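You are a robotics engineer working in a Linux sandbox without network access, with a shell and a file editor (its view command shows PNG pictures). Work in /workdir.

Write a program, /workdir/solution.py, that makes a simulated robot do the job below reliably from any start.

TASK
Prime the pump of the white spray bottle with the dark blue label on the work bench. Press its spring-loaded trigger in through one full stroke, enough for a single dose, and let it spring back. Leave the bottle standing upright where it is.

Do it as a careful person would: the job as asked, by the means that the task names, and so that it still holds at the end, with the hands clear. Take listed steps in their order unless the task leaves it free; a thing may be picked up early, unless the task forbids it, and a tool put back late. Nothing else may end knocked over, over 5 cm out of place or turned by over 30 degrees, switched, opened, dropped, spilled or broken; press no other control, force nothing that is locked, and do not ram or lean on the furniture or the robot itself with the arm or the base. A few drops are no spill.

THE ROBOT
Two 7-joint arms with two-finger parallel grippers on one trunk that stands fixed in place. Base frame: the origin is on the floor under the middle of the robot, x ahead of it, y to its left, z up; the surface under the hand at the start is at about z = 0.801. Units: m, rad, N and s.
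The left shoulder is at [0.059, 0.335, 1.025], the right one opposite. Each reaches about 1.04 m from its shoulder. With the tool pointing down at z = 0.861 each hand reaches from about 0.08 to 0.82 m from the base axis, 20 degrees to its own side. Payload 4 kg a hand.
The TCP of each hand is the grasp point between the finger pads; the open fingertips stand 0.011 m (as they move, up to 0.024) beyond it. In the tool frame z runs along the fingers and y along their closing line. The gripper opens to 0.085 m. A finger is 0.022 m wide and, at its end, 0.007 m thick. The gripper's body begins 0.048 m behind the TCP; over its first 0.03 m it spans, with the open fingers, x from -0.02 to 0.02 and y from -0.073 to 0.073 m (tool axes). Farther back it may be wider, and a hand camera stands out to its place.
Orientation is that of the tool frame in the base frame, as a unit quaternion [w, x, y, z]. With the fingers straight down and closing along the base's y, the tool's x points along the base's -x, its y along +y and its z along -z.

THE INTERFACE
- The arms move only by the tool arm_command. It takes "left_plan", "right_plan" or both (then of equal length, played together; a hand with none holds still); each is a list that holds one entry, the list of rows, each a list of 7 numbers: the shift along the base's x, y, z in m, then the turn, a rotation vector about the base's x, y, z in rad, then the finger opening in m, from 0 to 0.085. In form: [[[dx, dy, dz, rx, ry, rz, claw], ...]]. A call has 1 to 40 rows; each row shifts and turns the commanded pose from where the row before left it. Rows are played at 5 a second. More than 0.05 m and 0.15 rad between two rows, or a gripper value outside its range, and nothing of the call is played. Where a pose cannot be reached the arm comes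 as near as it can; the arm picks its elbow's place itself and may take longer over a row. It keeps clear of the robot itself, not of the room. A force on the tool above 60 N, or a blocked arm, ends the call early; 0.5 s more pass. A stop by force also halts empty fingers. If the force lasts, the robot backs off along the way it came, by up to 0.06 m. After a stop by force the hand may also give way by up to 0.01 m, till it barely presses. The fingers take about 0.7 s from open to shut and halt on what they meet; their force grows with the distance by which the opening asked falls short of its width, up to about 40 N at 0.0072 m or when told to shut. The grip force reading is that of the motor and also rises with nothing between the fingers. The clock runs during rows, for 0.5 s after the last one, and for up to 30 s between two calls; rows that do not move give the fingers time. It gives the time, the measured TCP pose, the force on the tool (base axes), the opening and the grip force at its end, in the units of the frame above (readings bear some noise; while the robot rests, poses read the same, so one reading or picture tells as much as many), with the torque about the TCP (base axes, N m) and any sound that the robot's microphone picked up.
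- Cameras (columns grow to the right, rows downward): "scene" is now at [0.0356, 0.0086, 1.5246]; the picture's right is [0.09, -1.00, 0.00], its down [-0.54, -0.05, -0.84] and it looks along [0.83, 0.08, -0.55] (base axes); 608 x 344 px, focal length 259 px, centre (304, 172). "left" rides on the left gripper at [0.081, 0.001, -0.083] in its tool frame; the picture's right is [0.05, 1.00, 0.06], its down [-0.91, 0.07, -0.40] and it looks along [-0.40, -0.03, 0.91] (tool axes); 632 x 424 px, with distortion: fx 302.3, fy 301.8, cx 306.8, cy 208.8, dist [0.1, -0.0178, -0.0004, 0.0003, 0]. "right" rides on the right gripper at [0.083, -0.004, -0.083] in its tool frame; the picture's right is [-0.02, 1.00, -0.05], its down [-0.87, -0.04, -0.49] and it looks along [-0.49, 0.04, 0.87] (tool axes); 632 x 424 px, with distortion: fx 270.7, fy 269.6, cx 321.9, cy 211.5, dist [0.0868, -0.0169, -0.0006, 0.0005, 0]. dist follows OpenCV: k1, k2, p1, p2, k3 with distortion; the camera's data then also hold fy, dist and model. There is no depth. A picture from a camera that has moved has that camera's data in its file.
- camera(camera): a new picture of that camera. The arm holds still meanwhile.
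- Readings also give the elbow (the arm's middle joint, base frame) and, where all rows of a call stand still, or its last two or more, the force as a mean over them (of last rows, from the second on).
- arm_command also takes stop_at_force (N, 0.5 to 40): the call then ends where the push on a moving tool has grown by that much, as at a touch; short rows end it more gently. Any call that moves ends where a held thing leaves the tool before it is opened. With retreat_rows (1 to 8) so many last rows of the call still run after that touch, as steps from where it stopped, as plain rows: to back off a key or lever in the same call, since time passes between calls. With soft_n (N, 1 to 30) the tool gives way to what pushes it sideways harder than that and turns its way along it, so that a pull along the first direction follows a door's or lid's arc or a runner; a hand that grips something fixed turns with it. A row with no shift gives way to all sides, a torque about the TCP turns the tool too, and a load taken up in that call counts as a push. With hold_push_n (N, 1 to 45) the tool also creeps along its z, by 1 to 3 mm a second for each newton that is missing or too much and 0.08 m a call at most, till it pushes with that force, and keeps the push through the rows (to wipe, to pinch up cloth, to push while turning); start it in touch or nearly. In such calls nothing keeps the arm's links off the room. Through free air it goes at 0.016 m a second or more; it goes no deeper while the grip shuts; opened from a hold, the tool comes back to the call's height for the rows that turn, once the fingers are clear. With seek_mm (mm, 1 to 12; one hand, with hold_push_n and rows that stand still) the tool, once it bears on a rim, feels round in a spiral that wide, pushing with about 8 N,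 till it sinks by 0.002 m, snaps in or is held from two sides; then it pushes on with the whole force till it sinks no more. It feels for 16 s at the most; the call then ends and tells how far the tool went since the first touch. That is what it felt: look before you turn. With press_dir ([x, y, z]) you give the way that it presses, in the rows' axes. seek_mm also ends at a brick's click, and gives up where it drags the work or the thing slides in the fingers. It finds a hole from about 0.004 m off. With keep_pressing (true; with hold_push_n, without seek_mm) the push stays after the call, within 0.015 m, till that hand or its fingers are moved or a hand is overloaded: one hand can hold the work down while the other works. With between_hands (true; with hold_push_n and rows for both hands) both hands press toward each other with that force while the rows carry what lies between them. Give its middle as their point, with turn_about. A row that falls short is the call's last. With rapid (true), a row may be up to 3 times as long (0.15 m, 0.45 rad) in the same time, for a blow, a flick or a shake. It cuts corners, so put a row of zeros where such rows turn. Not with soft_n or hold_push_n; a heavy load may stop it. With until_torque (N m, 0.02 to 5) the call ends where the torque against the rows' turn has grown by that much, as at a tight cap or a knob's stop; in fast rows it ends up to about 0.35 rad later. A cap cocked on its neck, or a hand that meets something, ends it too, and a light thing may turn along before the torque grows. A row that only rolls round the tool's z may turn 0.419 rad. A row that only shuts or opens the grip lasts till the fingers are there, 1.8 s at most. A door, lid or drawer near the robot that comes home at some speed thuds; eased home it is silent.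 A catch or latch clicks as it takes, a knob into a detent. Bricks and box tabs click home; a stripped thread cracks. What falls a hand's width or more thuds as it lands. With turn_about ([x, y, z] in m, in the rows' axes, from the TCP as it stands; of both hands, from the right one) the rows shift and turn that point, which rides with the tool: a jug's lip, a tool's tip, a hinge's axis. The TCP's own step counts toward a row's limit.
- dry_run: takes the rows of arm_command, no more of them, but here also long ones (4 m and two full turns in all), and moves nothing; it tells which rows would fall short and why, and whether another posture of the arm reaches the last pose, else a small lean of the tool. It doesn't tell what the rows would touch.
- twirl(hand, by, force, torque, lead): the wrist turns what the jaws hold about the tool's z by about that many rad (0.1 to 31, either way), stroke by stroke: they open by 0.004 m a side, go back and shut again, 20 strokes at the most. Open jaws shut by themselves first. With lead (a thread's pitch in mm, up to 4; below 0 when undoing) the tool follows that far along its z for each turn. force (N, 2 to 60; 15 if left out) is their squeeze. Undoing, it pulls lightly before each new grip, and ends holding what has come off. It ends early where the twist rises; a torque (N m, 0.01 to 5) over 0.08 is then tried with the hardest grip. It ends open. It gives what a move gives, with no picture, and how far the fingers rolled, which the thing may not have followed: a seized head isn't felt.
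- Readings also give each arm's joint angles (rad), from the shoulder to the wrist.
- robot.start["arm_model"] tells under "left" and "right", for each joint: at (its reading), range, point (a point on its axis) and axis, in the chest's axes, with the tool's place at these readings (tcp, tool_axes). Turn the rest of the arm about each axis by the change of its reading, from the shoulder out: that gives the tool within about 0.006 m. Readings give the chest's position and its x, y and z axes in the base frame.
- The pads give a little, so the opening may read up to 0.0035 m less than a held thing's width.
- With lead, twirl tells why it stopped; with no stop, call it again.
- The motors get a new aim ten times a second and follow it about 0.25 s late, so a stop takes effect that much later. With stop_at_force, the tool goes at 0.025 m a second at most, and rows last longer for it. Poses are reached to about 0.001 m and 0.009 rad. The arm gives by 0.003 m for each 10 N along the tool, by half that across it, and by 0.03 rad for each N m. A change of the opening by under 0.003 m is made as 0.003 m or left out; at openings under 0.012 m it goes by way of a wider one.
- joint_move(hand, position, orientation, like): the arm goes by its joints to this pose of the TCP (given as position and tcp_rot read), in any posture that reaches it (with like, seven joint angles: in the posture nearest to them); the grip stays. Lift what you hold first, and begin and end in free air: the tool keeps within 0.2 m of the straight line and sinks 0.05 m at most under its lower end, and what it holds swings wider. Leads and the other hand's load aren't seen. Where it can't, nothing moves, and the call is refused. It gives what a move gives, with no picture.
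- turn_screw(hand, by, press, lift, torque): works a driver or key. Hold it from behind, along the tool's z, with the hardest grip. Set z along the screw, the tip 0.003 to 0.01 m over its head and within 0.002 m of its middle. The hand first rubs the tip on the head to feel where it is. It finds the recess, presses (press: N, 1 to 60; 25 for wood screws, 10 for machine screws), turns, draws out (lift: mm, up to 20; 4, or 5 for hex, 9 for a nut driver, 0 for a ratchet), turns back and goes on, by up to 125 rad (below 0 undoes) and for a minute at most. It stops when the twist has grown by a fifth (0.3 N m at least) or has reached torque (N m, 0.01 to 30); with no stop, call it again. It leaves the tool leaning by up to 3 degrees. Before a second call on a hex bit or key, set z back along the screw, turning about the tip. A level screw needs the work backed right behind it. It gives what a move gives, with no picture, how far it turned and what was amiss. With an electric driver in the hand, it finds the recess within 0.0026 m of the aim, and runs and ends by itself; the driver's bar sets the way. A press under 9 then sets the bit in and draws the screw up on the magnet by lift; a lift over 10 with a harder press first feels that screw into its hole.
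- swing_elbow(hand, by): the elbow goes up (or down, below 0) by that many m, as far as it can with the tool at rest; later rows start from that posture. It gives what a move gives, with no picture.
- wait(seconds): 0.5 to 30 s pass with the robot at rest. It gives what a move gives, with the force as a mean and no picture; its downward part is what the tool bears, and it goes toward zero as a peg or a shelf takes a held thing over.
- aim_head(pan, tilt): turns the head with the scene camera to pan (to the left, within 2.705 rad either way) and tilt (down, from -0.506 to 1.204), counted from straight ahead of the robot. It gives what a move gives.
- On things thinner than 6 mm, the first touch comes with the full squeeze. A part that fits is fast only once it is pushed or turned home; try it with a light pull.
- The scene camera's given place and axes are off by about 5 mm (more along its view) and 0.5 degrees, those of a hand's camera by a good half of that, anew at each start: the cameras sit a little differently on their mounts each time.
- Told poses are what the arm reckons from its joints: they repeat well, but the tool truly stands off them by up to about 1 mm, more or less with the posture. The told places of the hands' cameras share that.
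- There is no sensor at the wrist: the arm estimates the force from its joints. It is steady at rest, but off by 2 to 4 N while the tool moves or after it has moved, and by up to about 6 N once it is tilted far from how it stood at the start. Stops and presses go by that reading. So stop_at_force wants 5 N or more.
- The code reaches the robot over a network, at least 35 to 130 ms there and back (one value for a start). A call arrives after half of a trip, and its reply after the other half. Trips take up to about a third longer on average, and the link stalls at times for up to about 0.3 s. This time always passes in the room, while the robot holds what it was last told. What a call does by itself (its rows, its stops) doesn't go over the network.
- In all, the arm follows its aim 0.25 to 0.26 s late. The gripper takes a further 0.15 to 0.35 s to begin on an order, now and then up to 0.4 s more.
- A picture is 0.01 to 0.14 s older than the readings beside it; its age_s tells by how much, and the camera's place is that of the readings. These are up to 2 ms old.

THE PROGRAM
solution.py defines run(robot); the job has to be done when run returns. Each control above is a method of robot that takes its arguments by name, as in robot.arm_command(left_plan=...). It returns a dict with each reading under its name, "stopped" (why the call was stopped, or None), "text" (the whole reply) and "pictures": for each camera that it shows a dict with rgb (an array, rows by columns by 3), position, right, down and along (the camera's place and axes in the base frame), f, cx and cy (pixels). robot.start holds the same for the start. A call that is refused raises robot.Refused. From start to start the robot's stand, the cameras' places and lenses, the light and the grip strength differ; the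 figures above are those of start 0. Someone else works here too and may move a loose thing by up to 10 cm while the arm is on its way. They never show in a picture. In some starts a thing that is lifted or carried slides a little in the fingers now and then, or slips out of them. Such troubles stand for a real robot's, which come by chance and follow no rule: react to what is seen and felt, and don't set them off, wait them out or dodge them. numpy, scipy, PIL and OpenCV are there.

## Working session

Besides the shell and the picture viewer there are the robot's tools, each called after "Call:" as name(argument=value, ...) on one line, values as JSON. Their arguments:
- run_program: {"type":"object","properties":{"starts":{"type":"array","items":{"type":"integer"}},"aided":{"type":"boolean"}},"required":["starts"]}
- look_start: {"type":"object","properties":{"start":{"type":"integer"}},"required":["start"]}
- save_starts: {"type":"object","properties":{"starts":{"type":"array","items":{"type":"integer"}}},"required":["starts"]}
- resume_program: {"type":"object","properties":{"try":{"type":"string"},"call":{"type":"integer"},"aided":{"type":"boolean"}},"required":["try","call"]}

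Start 0 reads:
time: 0.0
left_position: [0.5066, 0.1979, 1.0318]
left_tcp_rot: [0.001, -0.001, 1.0, 0.0]
left_force: [0.0, 0.0, 0.0]
left_wrist_torque: [0.0, 0.0, 0.0]
left_gripper_width: 0.0852
left_grip_force: 0.1
left_joint angles: [-0.176, 0.49, -0.749, 1.396, 0.333, 1.382, 2.566]
left_elbow: [0.25, 0.371, 1.3979]
right_position: [0.4131, -0.2024, 1.1043]
right_tcp_rot: [0.001, 0.0, 1.0, 0.0]
right_force: [0.0, 0.0, 0.0]
right_wrist_torque: [0.0, 0.0, 0.0]
right_gripper_width: 0.0852
right_grip_force: 0.1
right_joint angles: [-0.545, 0.374, -1.281, 1.482, 0.358, 1.548, 2.417]
right_elbow: [0.181, -0.415, 1.419]
chest position: [-0.0001, -0.0, 1.0251]
chest axes: [[1.0, 0.0, 0.0], [0.0, 1.0, 0.0], [0.0, 0.0, 1.0]]
head pan, tilt: [0.094, 0.578]
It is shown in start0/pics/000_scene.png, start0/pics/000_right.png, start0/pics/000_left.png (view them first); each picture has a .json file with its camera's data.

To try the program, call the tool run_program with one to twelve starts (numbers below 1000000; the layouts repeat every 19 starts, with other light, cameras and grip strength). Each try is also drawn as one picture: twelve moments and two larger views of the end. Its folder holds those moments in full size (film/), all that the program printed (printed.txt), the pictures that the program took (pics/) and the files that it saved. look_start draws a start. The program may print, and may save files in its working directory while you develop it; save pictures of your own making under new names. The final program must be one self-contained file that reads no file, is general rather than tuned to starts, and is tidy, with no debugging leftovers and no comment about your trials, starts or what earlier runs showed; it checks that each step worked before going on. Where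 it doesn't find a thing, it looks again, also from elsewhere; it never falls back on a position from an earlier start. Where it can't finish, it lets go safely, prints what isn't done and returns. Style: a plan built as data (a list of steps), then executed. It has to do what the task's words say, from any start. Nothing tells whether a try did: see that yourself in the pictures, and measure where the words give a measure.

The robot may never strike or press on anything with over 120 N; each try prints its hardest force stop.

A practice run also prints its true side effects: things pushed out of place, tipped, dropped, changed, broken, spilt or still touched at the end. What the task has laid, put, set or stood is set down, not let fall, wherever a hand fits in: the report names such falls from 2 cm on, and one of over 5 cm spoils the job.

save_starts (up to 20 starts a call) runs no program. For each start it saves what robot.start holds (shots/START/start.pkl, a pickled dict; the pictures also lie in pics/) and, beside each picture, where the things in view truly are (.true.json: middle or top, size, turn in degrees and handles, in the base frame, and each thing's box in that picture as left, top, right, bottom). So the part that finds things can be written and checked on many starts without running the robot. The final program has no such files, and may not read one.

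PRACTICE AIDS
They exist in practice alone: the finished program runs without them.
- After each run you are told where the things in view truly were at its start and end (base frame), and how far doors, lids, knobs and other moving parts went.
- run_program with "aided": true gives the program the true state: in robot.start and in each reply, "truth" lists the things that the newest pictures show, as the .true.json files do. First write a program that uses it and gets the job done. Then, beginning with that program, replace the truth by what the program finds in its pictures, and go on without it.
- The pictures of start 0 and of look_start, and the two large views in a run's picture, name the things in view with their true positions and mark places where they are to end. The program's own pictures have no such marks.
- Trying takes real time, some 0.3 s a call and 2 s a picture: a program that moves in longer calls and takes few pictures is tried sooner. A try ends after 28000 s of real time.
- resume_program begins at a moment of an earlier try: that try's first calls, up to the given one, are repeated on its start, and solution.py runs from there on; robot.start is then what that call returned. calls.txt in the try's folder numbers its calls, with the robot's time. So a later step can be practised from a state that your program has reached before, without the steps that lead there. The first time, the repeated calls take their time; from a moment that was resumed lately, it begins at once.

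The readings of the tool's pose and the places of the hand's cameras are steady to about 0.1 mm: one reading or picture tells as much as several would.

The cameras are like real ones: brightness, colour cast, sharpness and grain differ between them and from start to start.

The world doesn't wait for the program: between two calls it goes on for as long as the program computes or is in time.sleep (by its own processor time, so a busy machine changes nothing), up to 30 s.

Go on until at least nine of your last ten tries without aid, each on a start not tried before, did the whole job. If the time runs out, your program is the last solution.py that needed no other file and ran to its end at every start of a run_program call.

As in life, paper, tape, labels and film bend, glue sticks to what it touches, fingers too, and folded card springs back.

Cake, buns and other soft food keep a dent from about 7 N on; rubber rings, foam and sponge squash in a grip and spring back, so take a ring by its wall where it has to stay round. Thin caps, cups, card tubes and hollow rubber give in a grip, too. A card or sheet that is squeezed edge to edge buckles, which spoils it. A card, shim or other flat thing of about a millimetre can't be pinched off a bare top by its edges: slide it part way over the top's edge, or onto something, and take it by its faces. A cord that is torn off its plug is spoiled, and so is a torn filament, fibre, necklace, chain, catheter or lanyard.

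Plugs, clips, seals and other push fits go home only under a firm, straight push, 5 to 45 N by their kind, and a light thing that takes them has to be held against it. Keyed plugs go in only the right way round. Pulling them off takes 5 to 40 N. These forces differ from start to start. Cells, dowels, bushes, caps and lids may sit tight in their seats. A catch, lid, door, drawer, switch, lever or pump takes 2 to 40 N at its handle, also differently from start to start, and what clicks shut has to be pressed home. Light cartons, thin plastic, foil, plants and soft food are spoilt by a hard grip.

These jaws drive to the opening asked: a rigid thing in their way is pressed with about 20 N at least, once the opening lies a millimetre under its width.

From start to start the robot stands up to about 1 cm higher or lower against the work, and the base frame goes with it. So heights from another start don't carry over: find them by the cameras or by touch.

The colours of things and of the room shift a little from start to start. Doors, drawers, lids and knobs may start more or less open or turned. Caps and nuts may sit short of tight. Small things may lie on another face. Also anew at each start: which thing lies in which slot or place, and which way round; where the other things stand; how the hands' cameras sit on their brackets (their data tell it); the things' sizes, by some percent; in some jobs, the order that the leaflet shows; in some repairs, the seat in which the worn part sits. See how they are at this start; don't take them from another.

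```bash
cd /workdir; ls -laR . | head -50; cat start0/pics/*.json
```

```text
.:
total 16
drwxr-xr-x  4 agent agent 4096 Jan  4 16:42 .
drwxr-xr-x 22 root  root  4096 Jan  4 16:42 ..
drwxr-xr-x  2 agent agent 4096 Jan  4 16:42 pics
drwxr-xr-x  3 agent agent 4096 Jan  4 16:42 start0

./pics:
total 8
drwxr-xr-x 2 agent agent 4096 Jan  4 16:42 .
drwxr-xr-x 4 agent agent 4096 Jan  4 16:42 ..

./start0:
total 12
drwxr-xr-x 3 agent agent 4096 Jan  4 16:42 .
drwxr-xr-x 4 agent agent 4096 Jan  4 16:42 ..
drwxr-xr-x 2 agent agent 4096 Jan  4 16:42 pics

./start0/pics:
total 1024
drwxr-xr-x 2 agent agent   4096 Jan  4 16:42 .
drwxr-xr-x 3 agent agent   4096 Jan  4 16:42 ..
-rw-r--r-- 1 agent agent    275 Jan  1  1970 000_left.json
-rw-r--r-- 1 agent agent 318636 Jan  1  1970 000_left.png
-rw-r--r-- 1 agent agent    278 Jan  1  1970 000_right.json
-rw-r--r-- 1 agent agent 338050 Jan  1  1970 000_right.png
-rw-r--r-- 1 agent agent    198 Jan  1  1970 000_scene.json
-rw-r--r-- 1 agent agent 365413 Jan  1  1970 000_scene.png
{"position": [0.425, 0.1981, 1.1139], "right": [-0.0496, 0.9971, -0.0567], "down": [0.9118, 0.0683, 0.4051], "along": [0.4078, -0.0317, -0.9126], "f": 302.3, "cx": 306.8, "cy": 208.8, "fy": 301.8, "dist": [0.1, -0.0178, -0.0004, 0.0003, 0], "model": "radial", "age_s": 0.117}{"position": [0.3301, -0.2069, 1.1878], "right": [0.0204, 0.9983, 0.0558], "down": [0.8681, -0.0454, 0.4942], "along": [0.4959, 0.0383, -0.8675], "f": 270.7, "cx": 321.9, "cy": 211.5, "fy": 269.6, "dist": [0.0868, -0.0169, -0.0006, 0.0005, 0], "model": "radial", "age_s": 0.133}{"position": [0.0356, 0.0086, 1.5246], "right": [0.0937, -0.9956, 0.0], "down": [-0.5443, -0.0512, -0.8373], "along": [0.8336, 0.0784, -0.5467], "f": 258.9, "cx": 304.0, "cy": 172.0, "age_s": 0.106}
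```

View /workdir/start0/pics/000_scene.png

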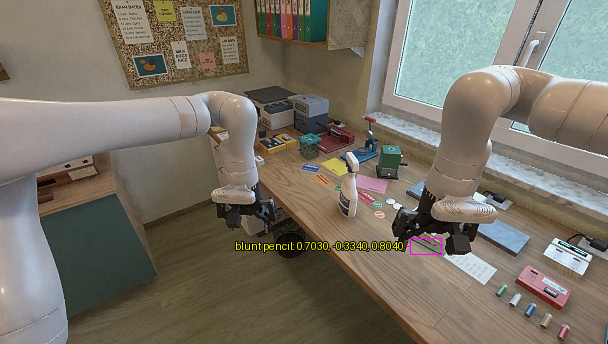

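View /workdir/start0/pics/000_right.png

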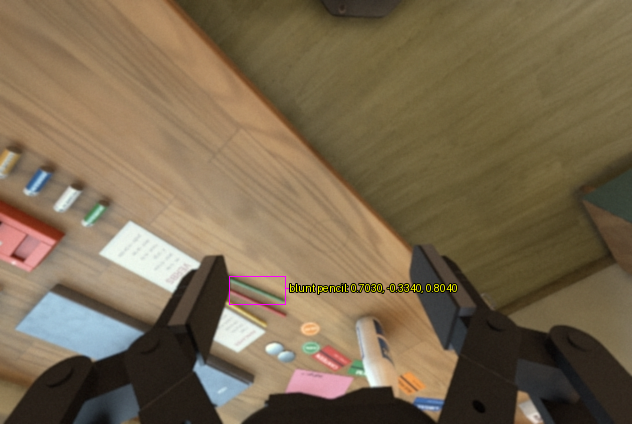

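View /workdir/start0/pics/000_left.png

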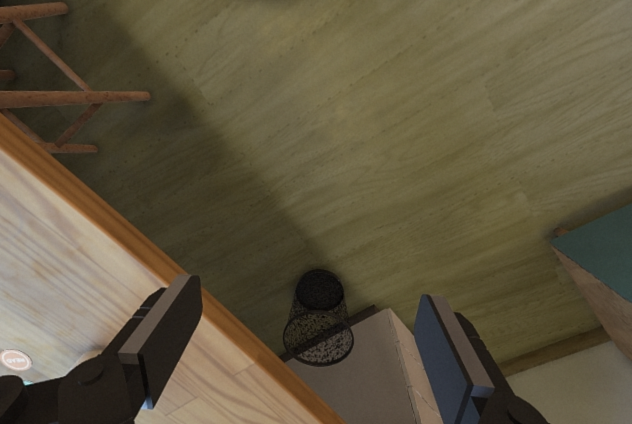

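Call:
save_starts(starts=[0,1,2,3,4,5,6,7,8,9,10,11,12,13,14,15,16,17,18])

```text
shots/0: start.pkl, pics/000_scene.true.json, pics/000_right.true.json, pics/000_left.true.json
shots/1: start.pkl, pics/000_scene.true.json, pics/000_right.true.json, pics/000_left.true.json
shots/2: start.pkl, pics/000_scene.true.json, pics/000_right.true.json, pics/000_left.true.json
shots/3: start.pkl, pics/000_scene.true.json, pics/000_right.true.json, pics/000_left.true.json
shots/4: start.pkl, pics/000_scene.true.json, pics/000_right.true.json, pics/000_left.true.json
shots/5: start.pkl, pics/000_scene.true.json, pics/000_right.true.json, pics/000_left.true.json
shots/6: start.pkl, pics/000_scene.true.json, pics/000_right.true.json, pics/000_left.true.json
shots/7: start.pkl, pics/000_scene.true.json, pics/000_right.true.json, pics/000_left.true.json
shots/8: start.pkl, pics/000_scene.true.json, pics/000_right.true.json, pics/000_left.true.json
shots/9: start.pkl, pics/000_scene.true.json, pics/000_right.true.json, pics/000_left.true.json
shots/10: start.pkl, pics/000_scene.true.json, pics/000_right.true.json, pics/000_left.true.json
shots/11: start.pkl, pics/000_scene.true.json, pics/000_right.true.json, pics/000_left.true.json
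shots/12: start.pkl, pics/000_scene.true.json, pics/000_right.true.json, pics/000_left.true.json
shots/13: start.pkl, pics/000_scene.true.json, pics/000_right.true.json, pics/000_left.true.json
shots/14: start.pkl, pics/000_scene.true.json, pics/000_right.true.json, pics/000_left.true.json
shots/15: start.pkl, pics/000_scene.true.json, pics/000_right.true.json, pics/000_left.true.json
shots/16: start.pkl, pics/000_scene.true.json, pics/000_right.true.json, pics/000_left.true.json
shots/17: start.pkl, pics/000_scene.true.json, pics/000_right.true.json, pics/000_left.true.json
shots/18: start.pkl, pics/000_scene.true.json, pics/000_right.true.json, pics/000_left.true.json
```

```bash
cd /workdir; ls -R shots | head -40; for f in shots/0/pics/*.true.json; do echo $f; cat $f; echo; done; nproc; python3 -c "import cv2,scipy,numpy;print(cv2.__version__,scipy.__version__,numpy.__version__)"; pip list 2>/dev/null
```

```text
shots:
0
1
10
11
12
13
14
15
16
17
18
2
3
4
5
6
7
8
9

shots/0:
pics
start.pkl

shots/0/pics:
000_left.json
000_left.png
000_left.true.json
000_right.json
000_right.png
000_right.true.json
000_scene.json
000_scene.png
000_scene.true.json

shots/1:
pics
start.pkl

shots/0/pics/000_left.true.json
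{"time_s": 0.0, "things": [{"name": "blunt pencil", "centre": [0.703, -0.334, 0.804], "size": [0.16, 0.008, 0.007], "yaw": -126.0, "tilt": 0, "foot_top_z": [0.801, 0.808]}]}
shots/0/pics/000_right.true.json
{"time_s": 0.0, "things": [{"name": "blunt pencil", "centre": [0.703, -0.334, 0.804], "size": [0.16, 0.008, 0.007], "yaw": -126.0, "tilt": 0, "foot_top_z": [0.801, 0.808], "box": [229, 276, 285, 304]}]}
shots/0/pics/000_scene.true.json
{"time_s": 0.0, "things": [{"name": "blunt pencil", "centre": [0.703, -0.334, 0.804], "size": [0.16, 0.008, 0.007], "yaw": -126.0, "tilt": 0, "foot_top_z": [0.801, 0.808], "box": [410, 238, 441, 254]}]}
2
4.12.0 1.16.1 2.3.5
```

```bash
cd /workdir; for i in $(seq 0 18); do echo $i; cat shots/$i/pics/000_scene.true.json; echo; done; python3 -c "
import pickle
for i in range(19):
    d=pickle.load(open(f'shots/{i}/start.pkl','rb'))
    if i==0:
        for k,v in d.items():
            if k!='pictures': print(k,':',v)
        print({k:{kk:(vv if kk!='rgb' else vv.shape) for kk,vv in v.items()} for k,v in d['pictures'].items()})
    print(i,d['left_position'],d['right_position'],d['pictures']['scene']['position'],d['pictures']['scene']['f'],d['pictures']['scene']['rgb'].shape,d['pictures']['left']['f'],d['pictures']['right']['f'],d['pictures']['right']['rgb'].shape)
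"
```

```text
0
{"time_s": 0.0, "things": [{"name": "blunt pencil", "centre": [0.703, -0.334, 0.804], "size": [0.16, 0.008, 0.007], "yaw": -126.0, "tilt": 0, "foot_top_z": [0.801, 0.808], "box": [410, 238, 441, 254]}]}
1
{"time_s": 0.0, "things": [{"name": "rechargeable cell", "centre": [0.578, -0.476, 0.815], "size": [0.048, 0.014, 0.014], "yaw": -47.0, "tilt": 9, "foot_top_z": [0.807, 0.823], "box": [495, 242, 509, 252]}, {"name": "rechargeable cell", "centre": [0.552, -0.501, 0.815], "size": [0.048, 0.014, 0.014], "yaw": -47.0, "tilt": 9, "foot_top_z": [0.807, 0.823], "box": [507, 251, 521, 262]}, {"name": "card in a pouch", "centre": [0.673, -0.426, 0.809], "size": [0.09, 0.13, 0.001], "yaw": -47.0, "tilt": 0, "foot_top_z": [0.808, 0.809], "box": [453, 204, 503, 240]}, {"name": "rechargeable cell", "centre": [0.525, -0.526, 0.815], "size": [0.048, 0.014, 0.014], "yaw": -47.0, "tilt": 9, "foot_top_z": [0.807, 0.823], "box": [519, 261, 533, 272]}, {"name": "blunt pencil", "centre": [0.745, -0.231, 0.812], "size": [0.16, 0.008, 0.007], "yaw": -166.0, "tilt": 0, "foot_top_z": [0.808, 0.815], "box": [413, 180, 426, 210]}, {"name": "alkaline cell", "centre": [0.499, -0.55, 0.815], "size": [0.048, 0.014, 0.014], "yaw": -47.0, "tilt": 9, "foot_top_z": [0.807, 0.823], "box": [531, 271, 547, 283]}, {"name": "blunt pencil", "centre": [0.774, -0.294, 0.812], "size": [0.16, 0.008, 0.007], "yaw": -135.0, "tilt": 0, "foot_top_z": [0.808, 0.815], "box": [419, 179, 448, 203]}, {"name": "alkaline cell", "centre": [0.473, -0.575, 0.815], "size": [0.048, 0.014, 0.014], "yaw": -47.0, "tilt": 9, "foot_top_z": [0.807, 0.823], "box": [545, 282, 561, 295]}, {"name": "blunt pencil", "centre": [0.802, -0.315, 0.812], "size": [0.16, 0.008, 0.007], "yaw": -130.0, "tilt": 0, "foot_top_z": [0.808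, 0.815], "box": [423, 177, 447, 194]}, {"name": "cell test key", "centre": [0.577, -0.601, 0.831], "handles": [[0.577, -0.601, 0.835]], "moves": "slides", "axis": [0.0, 0.0, -1.0], "now": -0.0, "shut_open": [0.0, 0.003], "box": [544, 250, 559, 261]}, {"name": "cell tester", "centre": [0.606, -0.602, 0.818], "size": [0.11, 0.084, 0.02], "yaw": -137.0, "tilt": 0, "foot_top_z": [0.808, 0.828], "box": [518, 230, 574, 271]}]}
2
{"time_s": 0.0, "things": [{"name": "blunt pencil", "centre": [0.679, -0.328, 0.799], "size": [0.16, 0.008, 0.007], "yaw": -100.0, "tilt": 0, "foot_top_z": [0.796, 0.803], "box": [368, 213, 407, 219]}]}
3
{"time_s": 0.0, "things": [{"name": "spray bottle trigger", "centre": [0.632, 0.551, 1.006], "handles": [[0.635, 0.557, 1.001]], "moves": "turns", "axis": [-0.89, 0.45, 0.0], "pivot": [0.631, 0.548, 1.028], "now": -0.0, "shut_open": [0.0, 20.0]}, {"name": "spray bottle", "centre": [0.617, 0.52, 0.92], "size": [0.106, 0.055, 0.258], "yaw": -117.0, "tilt": 0, "foot_top_z": [0.791, 1.049], "box": [221, 91, 254, 159]}, {"name": "rechargeable cell", "centre": [0.684, -0.022, 0.798], "size": [0.048, 0.014, 0.014], "yaw": -5.0, "tilt": 9, "foot_top_z": [0.79, 0.806]}, {"name": "rechargeable cell", "centre": [0.68, -0.058, 0.798], "size": [0.048, 0.014, 0.014], "yaw": -5.0, "tilt": 9, "foot_top_z": [0.79, 0.806], "box": [384, 174, 390, 185]}, {"name": "rechargeable cell", "centre": [0.677, -0.094, 0.798], "size": [0.048, 0.014, 0.014], "yaw": -5.0, "tilt": 9, "foot_top_z": [0.79, 0.806]}, {"name": "alkaline cell", "centre": [0.674, -0.13, 0.798], "size": [0.048, 0.014, 0.014], "yaw": -5.0, "tilt": 9, "foot_top_z": [0.79, 0.806]}, {"name": "blunt pencil", "centre": [0.653, 0.184, 0.794], "size": [0.16, 0.008, 0.007], "yaw": -72.0, "tilt": 0, "foot_top_z": [0.791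, 0.798], "box": [303, 166, 344, 169]}]}
4
{"time_s": 0.0, "things": [{"name": "blunt pencil", "centre": [0.684, -0.171, 0.796], "size": [0.16, 0.008, 0.007], "yaw": -111.0, "tilt": 0, "foot_top_z": [0.792, 0.8], "box": [338, 163, 371, 175]}, {"name": "rechargeable cell", "centre": [0.552, -0.406, 0.799], "size": [0.048, 0.014, 0.014], "yaw": -44.0, "tilt": 9, "foot_top_z": [0.791, 0.807], "box": [409, 191, 418, 200]}, {"name": "card in a pouch", "centre": [0.645, -0.35, 0.793], "size": [0.09, 0.13, 0.001], "yaw": -44.0, "tilt": 0, "foot_top_z": [0.792, 0.794], "box": [377, 166, 413, 193]}, {"name": "rechargeable cell", "centre": [0.527, -0.432, 0.799], "size": [0.048, 0.014, 0.014], "yaw": -44.0, "tilt": 9, "foot_top_z": [0.791, 0.807], "box": [417, 197, 427, 206]}, {"name": "rechargeable cell", "centre": [0.503, -0.458, 0.799], "size": [0.048, 0.014, 0.014], "yaw": -44.0, "tilt": 9, "foot_top_z": [0.791, 0.807], "box": [426, 202, 435, 212]}, {"name": "blunt pencil", "centre": [0.74, -0.203, 0.796], "size": [0.16, 0.008, 0.007], "yaw": -137.0, "tilt": 0, "foot_top_z": [0.792, 0.8], "box": [348, 151, 373, 171]}, {"name": "blunt pencil", "centre": [0.76, -0.225, 0.796], "size": [0.16, 0.008, 0.007], "yaw": -134.0, "tilt": 0, "foot_top_z": [0.792, 0.8], "box": [351, 150, 378, 168]}, {"name": "alkaline cell", "centre": [0.478, -0.484, 0.799], "size": [0.048, 0.014, 0.014], "yaw": -44.0, "tilt": 9, "foot_top_z": [0.791, 0.807], "box": [435, 208, 444, 218]}, {"name": "alkaline cell", "centre": [0.453, -0.51, 0.799], "size": [0.048, 0.014, 0.014], "yaw": -44.0, "tilt": 9, "foot_top_z": [0.791, 0.807], "box": [444, 214, 454, 225]}, {"name": "cell test key", "centre": [0.559, -0.531, 0.816], "handles": [[0.559, -0.531, 0.819]], "moves": "slides", "axis": [0.0, 0.0, -1.0], "now":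 -0.0, "shut_open": [0.0, 0.003], "box": [442, 191, 451, 198]}, {"name": "badge picture", "centre": [0.795, -0.099, 0.793], "size": [0.042, 0.042, 0.001], "yaw": -118.0, "tilt": 0, "foot_top_z": [0.792, 0.794], "box": [334, 150, 343, 155]}, {"name": "cell tester", "centre": [0.587, -0.53, 0.802], "size": [0.11, 0.084, 0.02], "yaw": -134.0, "tilt": 0, "foot_top_z": [0.792, 0.812], "box": [424, 177, 461, 206]}, {"name": "card in a pouch", "centre": [0.826, -0.247, 0.793], "size": [0.09, 0.13, 0.001], "yaw": -44.0, "tilt": 0, "foot_top_z": [0.792, 0.794], "box": [352, 140, 383, 160]}, {"name": "badge picture", "centre": [0.857, -0.14, 0.793], "size": [0.042, 0.042, 0.001], "yaw": -105.0, "tilt": 0, "foot_top_z": [0.792, 0.794], "box": [342, 142, 350, 148]}, {"name": "spray bottle", "centre": [0.832, 0.045, 0.923], "size": [0.107, 0.056, 0.26], "yaw": -90.0, "tilt": 0, "foot_top_z": [0.792, 1.053], "box": [299, 98, 322, 149]}, {"name": "laminator switch", "centre": [0.878, -0.379, 0.871], "handles": [[0.878, -0.379, 0.872]], "moves": "slides", "axis": [-0.72, 0.69, 0.0], "now": 0.0, "shut_open": [0.0, 0.024]}]}
5
{"time_s": 0.0, "things": [{"name": "blunt pencil", "centre": [0.725, -0.249, 0.81], "size": [0.16, 0.008, 0.007], "yaw": -137.0, "tilt": 0, "foot_top_z": [0.807, 0.814], "box": [303, 198, 322, 206]}]}
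6
{"time_s": 0.0, "things": [{"name": "spray bottle trigger", "centre": [0.857, 0.074, 1.024], "handles": [[0.856, 0.08, 1.019]], "moves": "turns", "axis": [-0.98, -0.19, 0.0], "pivot": [0.858, 0.07, 1.047], "now": -0.0, "shut_open": [0.0, 20.0], "box": [337, 203, 342, 214]}, {"name": "blunt pencil", "centre": [0.701, -0.225, 0.802], "size": [0.16, 0.008, 0.007], "yaw": -111.0, "tilt": 0, "foot_top_z": [0.799, 0.806], "box": [402, 296, 458, 322]}, {"name": "rechargeable cell", "centre": [0.587, -0.441, 0.806], "size": [0.048, 0.014, 0.014], "yaw": -42.0, "tilt": 9, "foot_top_z": [0.798, 0.814]}, {"name": "rechargeable cell", "centre": [0.563, -0.467, 0.806], "size": [0.048, 0.014, 0.014], "yaw": -42.0, "tilt": 9, "foot_top_z": [0.798, 0.814]}, {"name": "rechargeable cell", "centre": [0.539, -0.494, 0.806], "size": [0.048, 0.014, 0.014], "yaw": -42.0, "tilt": 9, "foot_top_z": [0.798, 0.814]}, {"name": "card in a pouch", "centre": [0.678, -0.383, 0.799], "size": [0.09, 0.13, 0.001], "yaw": -42.0, "tilt": 0, "foot_top_z": [0.799, 0.8], "box": [459, 303, 522, 344]}]}
7
{"time_s": 0.0, "things": [{"name": "blunt pencil", "centre": [0.613, -0.321, 0.802], "size": [0.16, 0.008, 0.007], "yaw": -131.0, "tilt": 0, "foot_top_z": [0.798, 0.805], "box": [351, 253, 395, 274]}, {"name": "blunt pencil", "centre": [0.663, -0.359, 0.802], "size": [0.16, 0.008, 0.007], "yaw": -142.0, "tilt": 0, "foot_top_z": [0.798, 0.805], "box": [358, 239, 398, 264]}]}
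8
{"time_s": 0.0, "things": [{"name": "blunt pencil", "centre": [0.705, -0.278, 0.799], "size": [0.16, 0.008, 0.007], "yaw": -157.0, "tilt": 0, "foot_top_z": [0.796, 0.803], "box": [286, 228, 313, 250]}, {"name": "rechargeable cell", "centre": [0.565, -0.507, 0.803], "size": [0.048, 0.014, 0.014], "yaw": -46.0, "tilt": 9, "foot_top_z": [0.795, 0.811], "box": [363, 242, 369, 253]}, {"name": "rechargeable cell", "centre": [0.539, -0.532, 0.803], "size": [0.048, 0.014, 0.014], "yaw": -46.0, "tilt": 9, "foot_top_z": [0.795, 0.811], "box": [372, 245, 378, 256]}, {"name": "card in a pouch", "centre": [0.66, -0.455, 0.797], "size": [0.09, 0.13, 0.001], "yaw": -46.0, "tilt": 0, "foot_top_z": [0.796, 0.797], "box": [324, 226, 360, 248]}, {"name": "rechargeable cell", "centre": [0.514, -0.557, 0.803], "size": [0.048, 0.014, 0.014], "yaw": -46.0, "tilt": 9, "foot_top_z": [0.795, 0.811], "box": [382, 248, 388, 259]}, {"name": "blunt pencil", "centre": [0.758, -0.321, 0.799], "size": [0.16, 0.008, 0.007], "yaw": -134.0, "tilt": 0, "foot_top_z": [0.796, 0.803], "box": [287, 222, 315, 232]}, {"name": "alkaline cell", "centre": [0.488, -0.582, 0.803], "size": [0.048, 0.014, 0.014], "yaw": -46.0, "tilt": 9, "foot_top_z": [0.795, 0.811], "box": [392, 251, 397, 263]}, {"name": "blunt pencil", "centre": [0.773, -0.351, 0.799], "size": [0.16, 0.008, 0.007], "yaw": -136.0, "tilt": 0, "foot_top_z": [0.796, 0.803]}, {"name": "alkaline cell", "centre": [0.462, -0.607, 0.803], "size": [0.048, 0.014, 0.014], "yaw": -46.0, "tilt": 9, "foot_top_z": [0.795, 0.811], "box": [402, 254, 407, 266]}, {"name": "cell test key", "centre": [0.567, -0.632, 0.819], "handles": [[0.567, -0.632, 0.823]], "moves": "slides", "axis": [0.0, 0.0, -1.0], "now": -0.0, "shut_open": [0.0, 0.003], "box": [388, 233, 396, 239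]}, {"name": "cell tester", "centre": [0.595, -0.632, 0.806], "size": [0.11, 0.084, 0.02], "yaw": -136.0, "tilt": 0, "foot_top_z": [0.796, 0.816], "box": [372, 222, 402, 246]}, {"name": "badge picture", "centre": [0.837, -0.205, 0.796], "size": [0.042, 0.042, 0.001], "yaw": -135.0, "tilt": 0, "foot_top_z": [0.796, 0.797], "box": [269, 220, 278, 227]}]}
9
{"time_s": 0.0, "things": [{"name": "rechargeable cell", "centre": [0.545, -0.41, 0.799], "size": [0.048, 0.014, 0.014], "yaw": -41.0, "tilt": 9, "foot_top_z": [0.791, 0.807], "box": [361, 201, 367, 211]}, {"name": "blunt pencil", "centre": [0.693, -0.158, 0.795], "size": [0.16, 0.008, 0.007], "yaw": -146.0, "tilt": 0, "foot_top_z": [0.792, 0.799], "box": [287, 183, 313, 201]}, {"name": "rechargeable cell", "centre": [0.522, -0.437, 0.799], "size": [0.048, 0.014, 0.014], "yaw": -41.0, "tilt": 9, "foot_top_z": [0.791, 0.807], "box": [370, 204, 376, 214]}, {"name": "card in a pouch", "centre": [0.636, -0.351, 0.792], "size": [0.09, 0.13, 0.001], "yaw": -41.0, "tilt": 0, "foot_top_z": [0.792, 0.793], "box": [327, 187, 360, 206]}, {"name": "blunt pencil", "centre": [0.709, -0.205, 0.795], "size": [0.16, 0.008, 0.007], "yaw": -136.0, "tilt": 0, "foot_top_z": [0.792, 0.799]}, {"name": "rechargeable cell", "centre": [0.498, -0.464, 0.799], "size": [0.048, 0.014, 0.014], "yaw": -41.0, "tilt": 9, "foot_top_z": [0.791, 0.807], "box": [378, 207, 384, 217]}, {"name": "alkaline cell", "centre": [0.474, -0.491, 0.799], "size": [0.048, 0.014, 0.014], "yaw": -41.0, "tilt": 9, "foot_top_z": [0.791, 0.807], "box": [387, 210, 393, 221]}, {"name": "blunt pencil", "centre": [0.746, -0.221, 0.795], "size": [0.16, 0.008, 0.007], "yaw": -131.0, "tilt": 0, "foot_top_z": [0.792, 0.799]}, {"name": "alkaline cell", "centre": [0.45, -0.518, 0.799],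 "size": [0.048, 0.014, 0.014], "yaw": -41.0, "tilt": 9, "foot_top_z": [0.791, 0.807], "box": [396, 213, 402, 224]}]}
10
{"time_s": 0.0, "things": [{"name": "blunt pencil", "centre": [0.629, -0.263, 0.807], "size": [0.16, 0.008, 0.007], "yaw": -96.0, "tilt": 0, "foot_top_z": [0.803, 0.811], "box": [376, 255, 424, 264]}, {"name": "rechargeable cell", "centre": [0.505, -0.465, 0.81], "size": [0.048, 0.014, 0.014], "yaw": -45.0, "tilt": 9, "foot_top_z": [0.802, 0.818], "box": [473, 292, 484, 306]}, {"name": "card in a pouch", "centre": [0.599, -0.412, 0.804], "size": [0.09, 0.13, 0.001], "yaw": -45.0, "tilt": 0, "foot_top_z": [0.803, 0.805], "box": [422, 253, 473, 294]}, {"name": "rechargeable cell", "centre": [0.48, -0.49, 0.81], "size": [0.048, 0.014, 0.014], "yaw": -45.0, "tilt": 9, "foot_top_z": [0.802, 0.818], "box": [486, 301, 498, 316]}, {"name": "blunt pencil", "centre": [0.696, -0.277, 0.807], "size": [0.16, 0.008, 0.007], "yaw": -133.0, "tilt": 0, "foot_top_z": [0.803, 0.811], "box": [381, 233, 420, 259]}, {"name": "rechargeable cell", "centre": [0.454, -0.516, 0.81], "size": [0.048, 0.014, 0.014], "yaw": -45.0, "tilt": 9, "foot_top_z": [0.802, 0.818], "box": [501, 310, 512, 326]}, {"name": "spray bottle", "centre": [0.803, -0.015, 0.929], "size": [0.103, 0.054, 0.252], "yaw": -162.0, "tilt": 0, "foot_top_z": [0.803, 1.055], "box": [322, 164, 339, 229]}, {"name": "blunt pencil", "centre": [0.722, -0.299, 0.807], "size": [0.16, 0.008, 0.007], "yaw": -135.0, "tilt": 0, "foot_top_z": [0.803, 0.811], "box": [386, 228, 424, 254]}, {"name": "alkaline cell", "centre": [0.429, -0.541, 0.81], "size": [0.048, 0.014, 0.014], "yaw": -45.0, "tilt": 9, "foot_top_z": [0.802, 0.818], "box": [516, 320, 528, 337]}, {"name": "alkaline cell", "centre": [0.403, -0.567, 0.81], "size":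 [0.048, 0.014, 0.014], "yaw": -45.0, "tilt": 9, "foot_top_z": [0.802, 0.818], "box": [533, 331, 545, 344]}]}
11
{"time_s": 0.0, "things": []}
12
{"time_s": 0.0, "things": [{"name": "rechargeable cell", "centre": [0.589, -0.416, 0.8], "size": [0.048, 0.014, 0.014], "yaw": -39.0, "tilt": 9, "foot_top_z": [0.792, 0.808], "box": [415, 295, 424, 310]}, {"name": "blunt pencil", "centre": [0.715, -0.15, 0.797], "size": [0.16, 0.008, 0.007], "yaw": -127.0, "tilt": 0, "foot_top_z": [0.793, 0.8], "box": [304, 268, 340, 286]}, {"name": "rechargeable cell", "centre": [0.567, -0.444, 0.8], "size": [0.048, 0.014, 0.014], "yaw": -39.0, "tilt": 9, "foot_top_z": [0.792, 0.808], "box": [428, 301, 436, 316]}, {"name": "card in a pouch", "centre": [0.677, -0.354, 0.794], "size": [0.09, 0.13, 0.001], "yaw": -39.0, "tilt": 0, "foot_top_z": [0.793, 0.794], "box": [364, 266, 412, 302]}, {"name": "rechargeable cell", "centre": [0.544, -0.472, 0.8], "size": [0.048, 0.014, 0.014], "yaw": -39.0, "tilt": 9, "foot_top_z": [0.792, 0.808], "box": [441, 306, 449, 323]}, {"name": "blunt pencil", "centre": [0.75, -0.183, 0.797], "size": [0.16, 0.008, 0.007], "yaw": -137.0, "tilt": 0, "foot_top_z": [0.793, 0.8], "box": [314, 258, 352, 282]}, {"name": "alkaline cell", "centre": [0.521, -0.5, 0.8], "size": [0.048, 0.014, 0.014], "yaw": -39.0, "tilt": 9, "foot_top_z": [0.792, 0.808], "box": [455, 312, 463, 329]}]}
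13
{"time_s": 0.0, "things": [{"name": "rechargeable cell", "centre": [0.567, -0.407, 0.813], "size": [0.048, 0.014, 0.014], "yaw": -40.0, "tilt": 9, "foot_top_z": [0.805, 0.821], "box": [416, 220, 425, 232]}, {"name": "blunt pencil", "centre": [0.699, -0.15, 0.81], "size": [0.16, 0.008, 0.007], "yaw": -134.0, "tilt": 0, "foot_top_z": [0.806, 0.813], "box": [324, 188, 358, 210]}, {"name": "blunt pencil", "centre": [0.706, -0.197, 0.81], "size": [0.16, 0.008, 0.007], "yaw": -141.0, "tilt": 0, "foot_top_z": [0.806, 0.813], "box": [337, 185, 369, 209]}, {"name": "rechargeable cell", "centre": [0.544, -0.434, 0.813], "size": [0.048, 0.014, 0.014], "yaw": -40.0, "tilt": 9, "foot_top_z": [0.805, 0.821], "box": [427, 225, 436, 237]}, {"name": "card in a pouch", "centre": [0.656, -0.345, 0.807], "size": [0.09, 0.13, 0.001], "yaw": -40.0, "tilt": 0, "foot_top_z": [0.806, 0.808], "box": [374, 193, 417, 224]}, {"name": "rechargeable cell", "centre": [0.521, -0.462, 0.813], "size": [0.048, 0.014, 0.014], "yaw": -40.0, "tilt": 9, "foot_top_z": [0.805, 0.821], "box": [438, 230, 447, 243]}, {"name": "alkaline cell", "centre": [0.498, -0.49, 0.813], "size": [0.048, 0.014, 0.014], "yaw": -40.0, "tilt": 9, "foot_top_z": [0.805, 0.821], "box": [450, 236, 459, 249]}, {"name": "blunt pencil", "centre": [0.762, -0.212, 0.81], "size": [0.16, 0.008, 0.007], "yaw": -130.0, "tilt": 0, "foot_top_z": [0.806, 0.813], "box": [337, 178, 373, 196]}, {"name": "alkaline cell", "centre": [0.475, -0.517, 0.813], "size": [0.048, 0.014, 0.014], "yaw": -40.0, "tilt": 9, "foot_top_z": [0.805, 0.821], "box": [462, 242, 471, 256]}, {"name": "spray bottle", "centre": [0.822, 0.074, 0.941], "size": [0.111, 0.058, 0.269], "yaw": -87.0, "tilt": 0, "foot_top_z": [0.806, 1.075], "box": [264, 120, 297, 182]}]}
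< truncated lines 29-30 >
...badge picture", "centre": [0.892, -0.103, 0.792], "size": [0.042, 0.042, 0.001], "yaw": -133.0, "tilt": 0, "foot_top_z": [0.792, 0.793], "box": [275, 176, 281, 182]}, {"name": "alkaline cell", "centre": [0.498, -0.525, 0.799], "size": [0.048, 0.014, 0.014], "yaw": -43.0, "tilt": 9, "foot_top_z": [0.791, 0.807], "box": [405, 223, 411, 235]}]}
15
{"time_s": 0.0, "things": [{"name": "rechargeable cell", "centre": [0.553, -0.534, 0.804], "size": [0.048, 0.014, 0.014], "yaw": -49.0, "tilt": 9, "foot_top_z": [0.796, 0.812], "box": [360, 282, 366, 295]}, {"name": "blunt pencil", "centre": [0.686, -0.374, 0.801], "size": [0.16, 0.008, 0.007], "yaw": -143.0, "tilt": 0, "foot_top_z": [0.797, 0.804], "box": [293, 271, 329, 286]}, {"name": "rechargeable cell", "centre": [0.526, -0.558, 0.804], "size": [0.048, 0.014, 0.014], "yaw": -49.0, "tilt": 9, "foot_top_z": [0.796, 0.812], "box": [369, 285, 375, 298]}, {"name": "card in a pouch", "centre": [0.65, -0.488, 0.798], "size": [0.09, 0.13, 0.001], "yaw": -49.0, "tilt": 0, "foot_top_z": [0.797, 0.798], "box": [320, 264, 357, 289]}, {"name": "rechargeable cell", "centre": [0.499, -0.582, 0.804], "size": [0.048, 0.014, 0.014], "yaw": -49.0, "tilt": 9, "foot_top_z": [0.796, 0.812], "box": [379, 289, 385, 301]}, {"name": "alkaline cell", "centre": [0.472, -0.605, 0.804], "size": [0.048, 0.014, 0.014], "yaw": -49.0, "tilt": 9, "foot_top_z": [0.796, 0.812], "box": [390, 292, 395, 305]}, {"name": "blunt pencil", "centre": [0.756, -0.36, 0.801], "size": [0.16, 0.008, 0.007], "yaw": -137.0, "tilt": 0, "foot_top_z": [0.797, 0.804], "box": [284, 262, 318, 274]}, {"name": "alkaline cell", "centre": [0.444, -0.629, 0.804], "size": [0.048, 0.014, 0.014], "yaw": -49.0, "tilt": 9, "foot_top_z": [0.796, 0.812], "box": [400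, 295, 405, 309]}]}
16
{"time_s": 0.0, "things": [{"name": "spray bottle trigger", "centre": [0.849, 0.069, 1.005], "handles": [[0.854, 0.074, 1.001]], "moves": "turns", "axis": [-0.65, 0.76, 0.0], "pivot": [0.847, 0.067, 1.026], "now": -0.0, "shut_open": [0.0, 20.0], "box": [209, 103, 215, 113]}, {"name": "blunt pencil", "centre": [0.69, -0.202, 0.8], "size": [0.16, 0.008, 0.007], "yaw": -146.0, "tilt": 0, "foot_top_z": [0.797, 0.804], "box": [291, 160, 326, 184]}, {"name": "blunt pencil", "centre": [0.736, -0.224, 0.8], "size": [0.16, 0.008, 0.007], "yaw": -128.0, "tilt": 0, "foot_top_z": [0.797, 0.804]}, {"name": "rechargeable cell", "centre": [0.561, -0.427, 0.804], "size": [0.048, 0.014, 0.014], "yaw": -40.0, "tilt": 9, "foot_top_z": [0.796, 0.812], "box": [381, 180, 389, 193]}, {"name": "card in a pouch", "centre": [0.65, -0.366, 0.797], "size": [0.09, 0.13, 0.001], "yaw": -40.0, "tilt": 0, "foot_top_z": [0.797, 0.798], "box": [334, 158, 379, 187]}, {"name": "blunt pencil", "centre": [0.752, -0.248, 0.8], "size": [0.16, 0.008, 0.007], "yaw": -128.0, "tilt": 0, "foot_top_z": [0.797, 0.804]}, {"name": "rechargeable cell", "centre": [0.538, -0.454, 0.804], "size": [0.048, 0.014, 0.014], "yaw": -40.0, "tilt": 9, "foot_top_z": [0.796, 0.812], "box": [392, 184, 400, 197]}, {"name": "rechargeable cell", "centre": [0.515, -0.482, 0.804], "size": [0.048, 0.014, 0.014], "yaw": -40.0, "tilt": 9, "foot_top_z": [0.796, 0.812], "box": [403, 188, 411, 201]}]}
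17
{"time_s": 0.0, "things": [{"name": "rechargeable cell", "centre": [0.599, -0.429, 0.803], "size": [0.048, 0.014, 0.014], "yaw": -44.0, "tilt": 9, "foot_top_z": [0.795, 0.811], "box": [529, 315, 547, 326]}, {"name": "rechargeable cell", "centre": [0.574, -0.455, 0.803], "size": [0.048, 0.014, 0.014], "yaw": -44.0, "tilt": 9, "foot_top_z": [0.795, 0.811], "box": [544, 328, 562, 340]}, {"name": "rechargeable cell", "centre": [0.549, -0.481, 0.803], "size": [0.048, 0.014, 0.014], "yaw": -44.0, "tilt": 9, "foot_top_z": [0.795, 0.811]}, {"name": "card in a pouch", "centre": [0.692, -0.374, 0.797], "size": [0.09, 0.13, 0.001], "yaw": -44.0, "tilt": 0, "foot_top_z": [0.796, 0.798], "box": [484, 269, 538, 310]}, {"name": "alkaline cell", "centre": [0.524, -0.507, 0.803], "size": [0.048, 0.014, 0.014], "yaw": -44.0, "tilt": 9, "foot_top_z": [0.795, 0.811]}, {"name": "alkaline cell", "centre": [0.499, -0.533, 0.803], "size": [0.048, 0.014, 0.014], "yaw": -44.0, "tilt": 9, "foot_top_z": [0.795, 0.811]}, {"name": "blunt pencil", "centre": [0.77, -0.17, 0.8], "size": [0.16, 0.008, 0.007], "yaw": -167.0, "tilt": 0, "foot_top_z": [0.796, 0.804], "box": [434, 229, 445, 262]}, {"name": "blunt pencil", "centre": [0.787, -0.238, 0.8], "size": [0.16, 0.008, 0.007], "yaw": -132.0, "tilt": 0, "foot_top_z": [0.796, 0.804], "box": [442, 232, 475, 263]}, {"name": "cell test key", "centre": [0.605, -0.554, 0.82], "handles": [[0.605, -0.554, 0.823]], "moves": "slides", "axis": [0.0, 0.0, -1.0], "now": -0.0, "shut_open": [0.0, 0.003], "box": [592, 332, 608, 344]}, {"name": "blunt pencil", "centre": [0.809, -0.25, 0.8], "size": [0.16, 0.008, 0.007], "yaw": -134.0, "tilt": 0, "foot_top_z": [0.796, 0.804], "box": [445, 229, 474, 256]}, {"name": "cell tester", "centre": [0.633, -0.554, 0.806], "size":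 [0.11, 0.084, 0.02], "yaw": -134.0, "tilt": 0, "foot_top_z": [0.796, 0.816], "box": [557, 305, 608, 344]}]}
18
{"time_s": 0.0, "things": [{"name": "blunt pencil", "centre": [0.684, -0.289, 0.797], "size": [0.16, 0.008, 0.007], "yaw": -122.0, "tilt": 0, "foot_top_z": [0.794, 0.801], "box": [314, 212, 348, 221]}, {"name": "blunt pencil", "centre": [0.711, -0.321, 0.797], "size": [0.16, 0.008, 0.007], "yaw": -122.0, "tilt": 0, "foot_top_z": [0.794, 0.801], "box": [324, 208, 353, 216]}, {"name": "card in a pouch", "centre": [0.647, -0.48, 0.794], "size": [0.09, 0.13, 0.001], "yaw": -48.0, "tilt": 0, "foot_top_z": [0.794, 0.795], "box": [356, 205, 391, 229]}, {"name": "rechargeable cell", "centre": [0.55, -0.528, 0.801], "size": [0.048, 0.014, 0.014], "yaw": -48.0, "tilt": 9, "foot_top_z": [0.793, 0.809], "box": [392, 225, 399, 235]}, {"name": "blunt pencil", "centre": [0.763, -0.384, 0.797], "size": [0.16, 0.008, 0.007], "yaw": -121.0, "tilt": 0, "foot_top_z": [0.794, 0.801], "box": [328, 198, 361, 206]}, {"name": "rechargeable cell", "centre": [0.524, -0.552, 0.801], "size": [0.048, 0.014, 0.014], "yaw": -48.0, "tilt": 9, "foot_top_z": [0.793, 0.809], "box": [401, 229, 407, 239]}, {"name": "rechargeable cell", "centre": [0.497, -0.575, 0.801], "size": [0.048, 0.014, 0.014], "yaw": -48.0, "tilt": 9, "foot_top_z": [0.793, 0.809], "box": [410, 233, 416, 243]}, {"name": "spray bottle", "centre": [0.875, -0.089, 0.922], "size": [0.105, 0.055, 0.256], "yaw": -92.0, "tilt": 0, "foot_top_z": [0.794, 1.05], "box": [265, 151, 291, 200]}, {"name": "badge picture", "centre": [0.851, -0.251, 0.794], "size": [0.042, 0.042, 0.001], "yaw": -126.0, "tilt": 0, "foot_top_z": [0.794, 0.795]}]}
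stopped : None
text : time: 0.0
left_position: [0.5066, 0.1979, 1.0318]
left_tcp_rot: [0.001, -0.001, 1.0, 0.0]
left_force: [0.0, 0.0, 0.0]
left_wrist_torque: [0.0, 0.0, 0.0]
left_gripper_width: 0.0852
left_grip_force: 0.1
left_joint angles: [-0.176, 0.49, -0.749, 1.396, 0.333, 1.382, 2.566]
left_elbow: [0.25, 0.371, 1.3979]
right_position: [0.4131, -0.2024, 1.1043]
right_tcp_rot: [0.001, 0.0, 1.0, 0.0]
right_force: [0.0, 0.0, 0.0]
right_wrist_torque: [0.0, 0.0, 0.0]
right_gripper_width: 0.0852
right_grip_force: 0.1
right_joint angles: [-0.545, 0.374, -1.281, 1.482, 0.358, 1.548, 2.417]
right_elbow: [0.181, -0.415, 1.419]
chest position: [-0.0001, -0.0, 1.0251]
chest axes: [[1.0, 0.0, 0.0], [0.0, 1.0, 0.0], [0.0, 0.0, 1.0]]
head pan, tilt: [0.094, 0.578]
time : 0.0
left_position : [0.5066, 0.1979, 1.0318]
left_tcp_rot : [0.001, -0.001, 1.0, 0.0]
left_force : [0.0, 0.0, 0.0]
left_wrist_torque : [0.0, 0.0, 0.0]
left_gripper_width : 0.0852
left_grip_force : 0.1
left_joint angles : [-0.176, 0.49, -0.749, 1.396, 0.333, 1.382, 2.566]
left_elbow : [0.25, 0.371, 1.3979]
right_position : [0.4131, -0.2024, 1.1043]
right_tcp_rot : [0.001, 0.0, 1.0, 0.0]
right_force : [0.0, 0.0, 0.0]
right_wrist_torque : [0.0, 0.0, 0.0]
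right_gripper_width : 0.0852
right_grip_force : 0.1
right_joint angles : [-0.545, 0.374, -1.281, 1.482, 0.358, 1.548, 2.417]
right_elbow : [0.181, -0.415, 1.419]
chest position : [-0.0001, -0.0, 1.0251]
chest axes : [[1.0, 0.0, 0.0], [0.0, 1.0, 0.0], [0.0, 0.0, 1.0]]
head pan, tilt : [0.094, 0.578]
arm_model : {'left': {'at': [-0.17715, 0.49009, -0.74875, 1.39626, 0.33266, 1.38248, 2.56616], 'range': [[-3.05433, 3.05433], [-2.19911, 2.19911], [-3.05433, 3.05433], [0.03491, 2.53073], [-3.05433, 3.05433], [-2.04204, 2.04204], [-3.05433, 3.05433]], 'point': [[0.06, 0.33, -0.1284], [0.0591, 0.3353, 0.0], [0.1554, 0.359, 0.1856], [0.2499, 0.3712, 0.3733], [0.419, 0.2548, 0.3365], [0.5063, 0.1981, 0.3167], [0.5064, 0.198, 0.1493]], 'axis': [[0.0, 0.0, -1.0], [-0.1762, 0.9844, 0.0], [0.4633, 0.0829, 0.8823], [0.4621, 0.8269, -0.3204], [0.8251, -0.5333, -0.1863], [0.5429, 0.8398, 0.0005], [0.001, -0.0001, -1.0]], 'slides': [False, False, False, False, False, False, False], 'tcp': [0.5065, 0.1979, 0.0072], 'tool_axes': [[-1.0, -0.0015, -0.001], [-0.0015, 1.0, -0.0001], [0.001, -0.0001, -1.0]]}, 'right': {'at': [-0.54524, 0.37385, -1.28055, 1.48248, 0.35779, 1.54776, 2.41763], 'range': [[-3.05433, 3.05433], [-2.19911, 2.19911], [-3.05433, 3.05433], [0.03491, 2.53073], [-3.05433, 3.05433], [-2.04204, 2.04204], [-3.05433, 3.05433]], 'point': [[0.06, -0.33, -0.1284], [0.0572, -0.3346, 0.0], [0.1196, -0.3799, 0.1959], [0.1814, -0.4152, 0.3939], [0.3337, -0.2728, 0.3916], [0.4129, -0.2026, 0.3892], [0.413, -0.2023, 0.2218]], 'axis': [[0.0, 0.0, 1.0], [0.5186, 0.855, 0.0], [-0.3122, 0.1894, -0.9309], [-0.6142, 0.7073, 0.3499], [-0.7494, -0.6617, 0.022], [-0.6619, 0.7496, -0.0002], [-0.0009, -0.0006, 1.0]], 'slides': [False, False, False, False, False, False, False], 'tcp': [0.4131, -0.2023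, 0.0797], 'tool_axes': [[-1.0, 0.0006, -0.0009], [0.0006, 1.0, 0.0006], [0.0009, 0.0006, -1.0]]}}
{'scene': {'position': array([0.0356, 0.0086, 1.5246]), 'right': array([ 0.0937, -0.9956,  0.    ]), 'down': array([-0.5443, -0.0512, -0.8373]), 'along': array([ 0.8336,  0.0784, -0.5467]), 'f': 258.9, 'cx': 304.0, 'cy': 172.0, 'age_s': 0.106, 'rgb': (344, 608, 3)}, 'right': {'position': array([ 0.3301, -0.2069,  1.1878]), 'right': array([0.0204, 0.9983, 0.0558]), 'down': array([ 0.8681, -0.0454,  0.4942]), 'along': array([ 0.4959,  0.0383, -0.8675]), 'f': 270.7, 'cx': 321.9, 'cy': 211.5, 'fy': 269.6, 'dist': array([ 0.0868, -0.0169, -0.0006,  0.0005,  0.    ]), 'model': 'radial', 'age_s': 0.133, 'rgb': (424, 632, 3)}, 'left': {'position': array([0.425 , 0.1981, 1.1139]), 'right': array([-0.0496,  0.9971, -0.0567]), 'down': array([0.9118, 0.0683, 0.4051]), 'along': array([ 0.4078, -0.0317, -0.9126]), 'f': 302.3, 'cx': 306.8, 'cy': 208.8, 'fy': 301.8, 'dist': array([ 0.1   , -0.0178, -0.0004,  0.0003,  0.    ]), 'model': 'radial', 'age_s': 0.117, 'rgb': (424, 632, 3)}}
0 [0.5066, 0.1979, 1.0318] [0.4131, -0.2024, 1.1043] [0.0356 0.0086 1.5246] 258.9 (344, 608, 3) 302.3 270.7 (424, 632, 3)
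1 [0.4157, 0.1974, 1.098] [0.4767, -0.2612, 1.0617] [0.0253 0.0261 1.5091] 227.6 (344, 608, 3) 259.8 281.5 (424, 632, 3)
2 [0.4441, 0.119, 1.047] [0.4192, -0.19, 1.0974] [3.3400e-02 3.0000e-04 1.5176e+00] 235.1 (344, 608, 3) 261.4 262.0 (424, 632, 3)
3 [0.3908, 0.5344, 1.1218] [0.376, 0.0068, 1.0967] [0.0196 0.0292 1.5018] 243.5 (344, 608, 3) 249.2 248.5 (424, 632, 3)
4 [0.4145, 0.1984, 1.0935] [0.5005, -0.2117, 1.044] [0.0244 0.0078 1.5014] 205.4 (344, 608, 3) 303.9 309.6 (424, 632, 3)
5 [0.4422, 0.1259, 1.1205] [0.4211, -0.1832, 1.106] [ 0.0295 -0.0267  1.5179] 224.2 (344, 608, 3) 307.0 320.5 (424, 632, 3)
6 [0.4239, 0.178, 1.066] [0.4186, -0.1918, 1.1118] [0.0371 0.0199 1.5375] 279.2 (344, 608, 3) 285.1 271.2 (424, 632, 3)
7 [0.4363, 0.1456, 1.103] [0.4126, -0.2024, 1.1141] [ 0.0364 -0.0118  1.5285] 261.1 (344, 608, 3) 281.8 296.1 (424, 632, 3)
8 [0.5061, 0.1988, 1.0322] [0.4669, -0.2796, 1.0284] [ 0.0317 -0.033   1.5302] 238.9 (344, 608, 3) 269.5 328.4 (424, 632, 3)
9 [0.3903, 0.2426, 1.1281] [0.426, -0.172, 1.0699] [ 0.0285 -0.0197  1.5119] 210.8 (344, 608, 3) 310.8 262.0 (424, 632, 3)
10 [0.4407, 0.1302, 1.0476] [0.41, -0.2088, 1.0813] [0.0364 0.0091 1.5273] 246.1 (344, 608, 3) 266.6 308.4 (424, 632, 3)
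11 [0.4196, 0.1884, 1.0756] [0.4409, -0.1329, 1.1393] [0.0272 0.0417 1.5281] 220.3 (344, 608, 3) 294.0 256.6 (424, 632, 3)
12 [0.4575, 0.2925, 1.0923] [0.4258, -0.1747, 1.0949] [ 0.0385 -0.0096  1.5361] 284.2 (344, 608, 3) 311.2 304.8 (424, 632, 3)
13 [0.4988, 0.3277, 1.0677] [0.4268, -0.1719, 1.0824] [ 3.1500e-02 -1.4000e-03  1.5134e+00] 254.7 (344, 608, 3) 284.3 310.8 (424, 632, 3)
14 [0.4749, 0.2635, 1.0143] [0.5246, -0.1409, 1.019] [ 0.03   -0.0204  1.5154] 240.3 (344, 608, 3) 307.7 320.2 (424, 632, 3)
15 [0.4449, 0.1194, 1.1282] [0.4512, -0.3034, 1.1142] [ 0.0313 -0.0406  1.5449] 230.9 (344, 608, 3) 291.6 322.4 (424, 632, 3)
16 [0.4279, 0.169, 1.1052] [0.4412, -0.1291, 1.0518] [ 0.0248 -0.0196  1.5052] 285.5 (344, 608, 3) 297.9 304.0 (424, 632, 3)
17 [0.4231, 0.1802, 1.0661] [0.4868, -0.2417, 1.0281] [0.0248 0.0427 1.5227] 220.9 (344, 608, 3) 280.3 308.1 (424, 632, 3)
18 [0.4423, 0.1257, 1.0433] [0.4959, -0.2228, 1.0594] [ 0.0328 -0.0201  1.5219] 218.5 (344, 608, 3) 311.7 264.6 (424, 632, 3)
```

```bash
cd /workdir; mkdir -p v; python3 -c "
from PIL import Image,ImageDraw
for k in range(4):
    M=Image.new('RGB',(608*2,344*3))
    for j in range(6):
        i=k*6+j
        if i>18: break
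        im=Image.open(f'shots/{i}/pics/000_scene.png').convert('RGB'); ImageDraw.Draw(im).text((5,5),str(i),fill='yellow')
        M.paste(im,((j%2)*608,(j//2)*344))
    M.save(f'v/m{k}.png')
"
```

```text
(no output)
```

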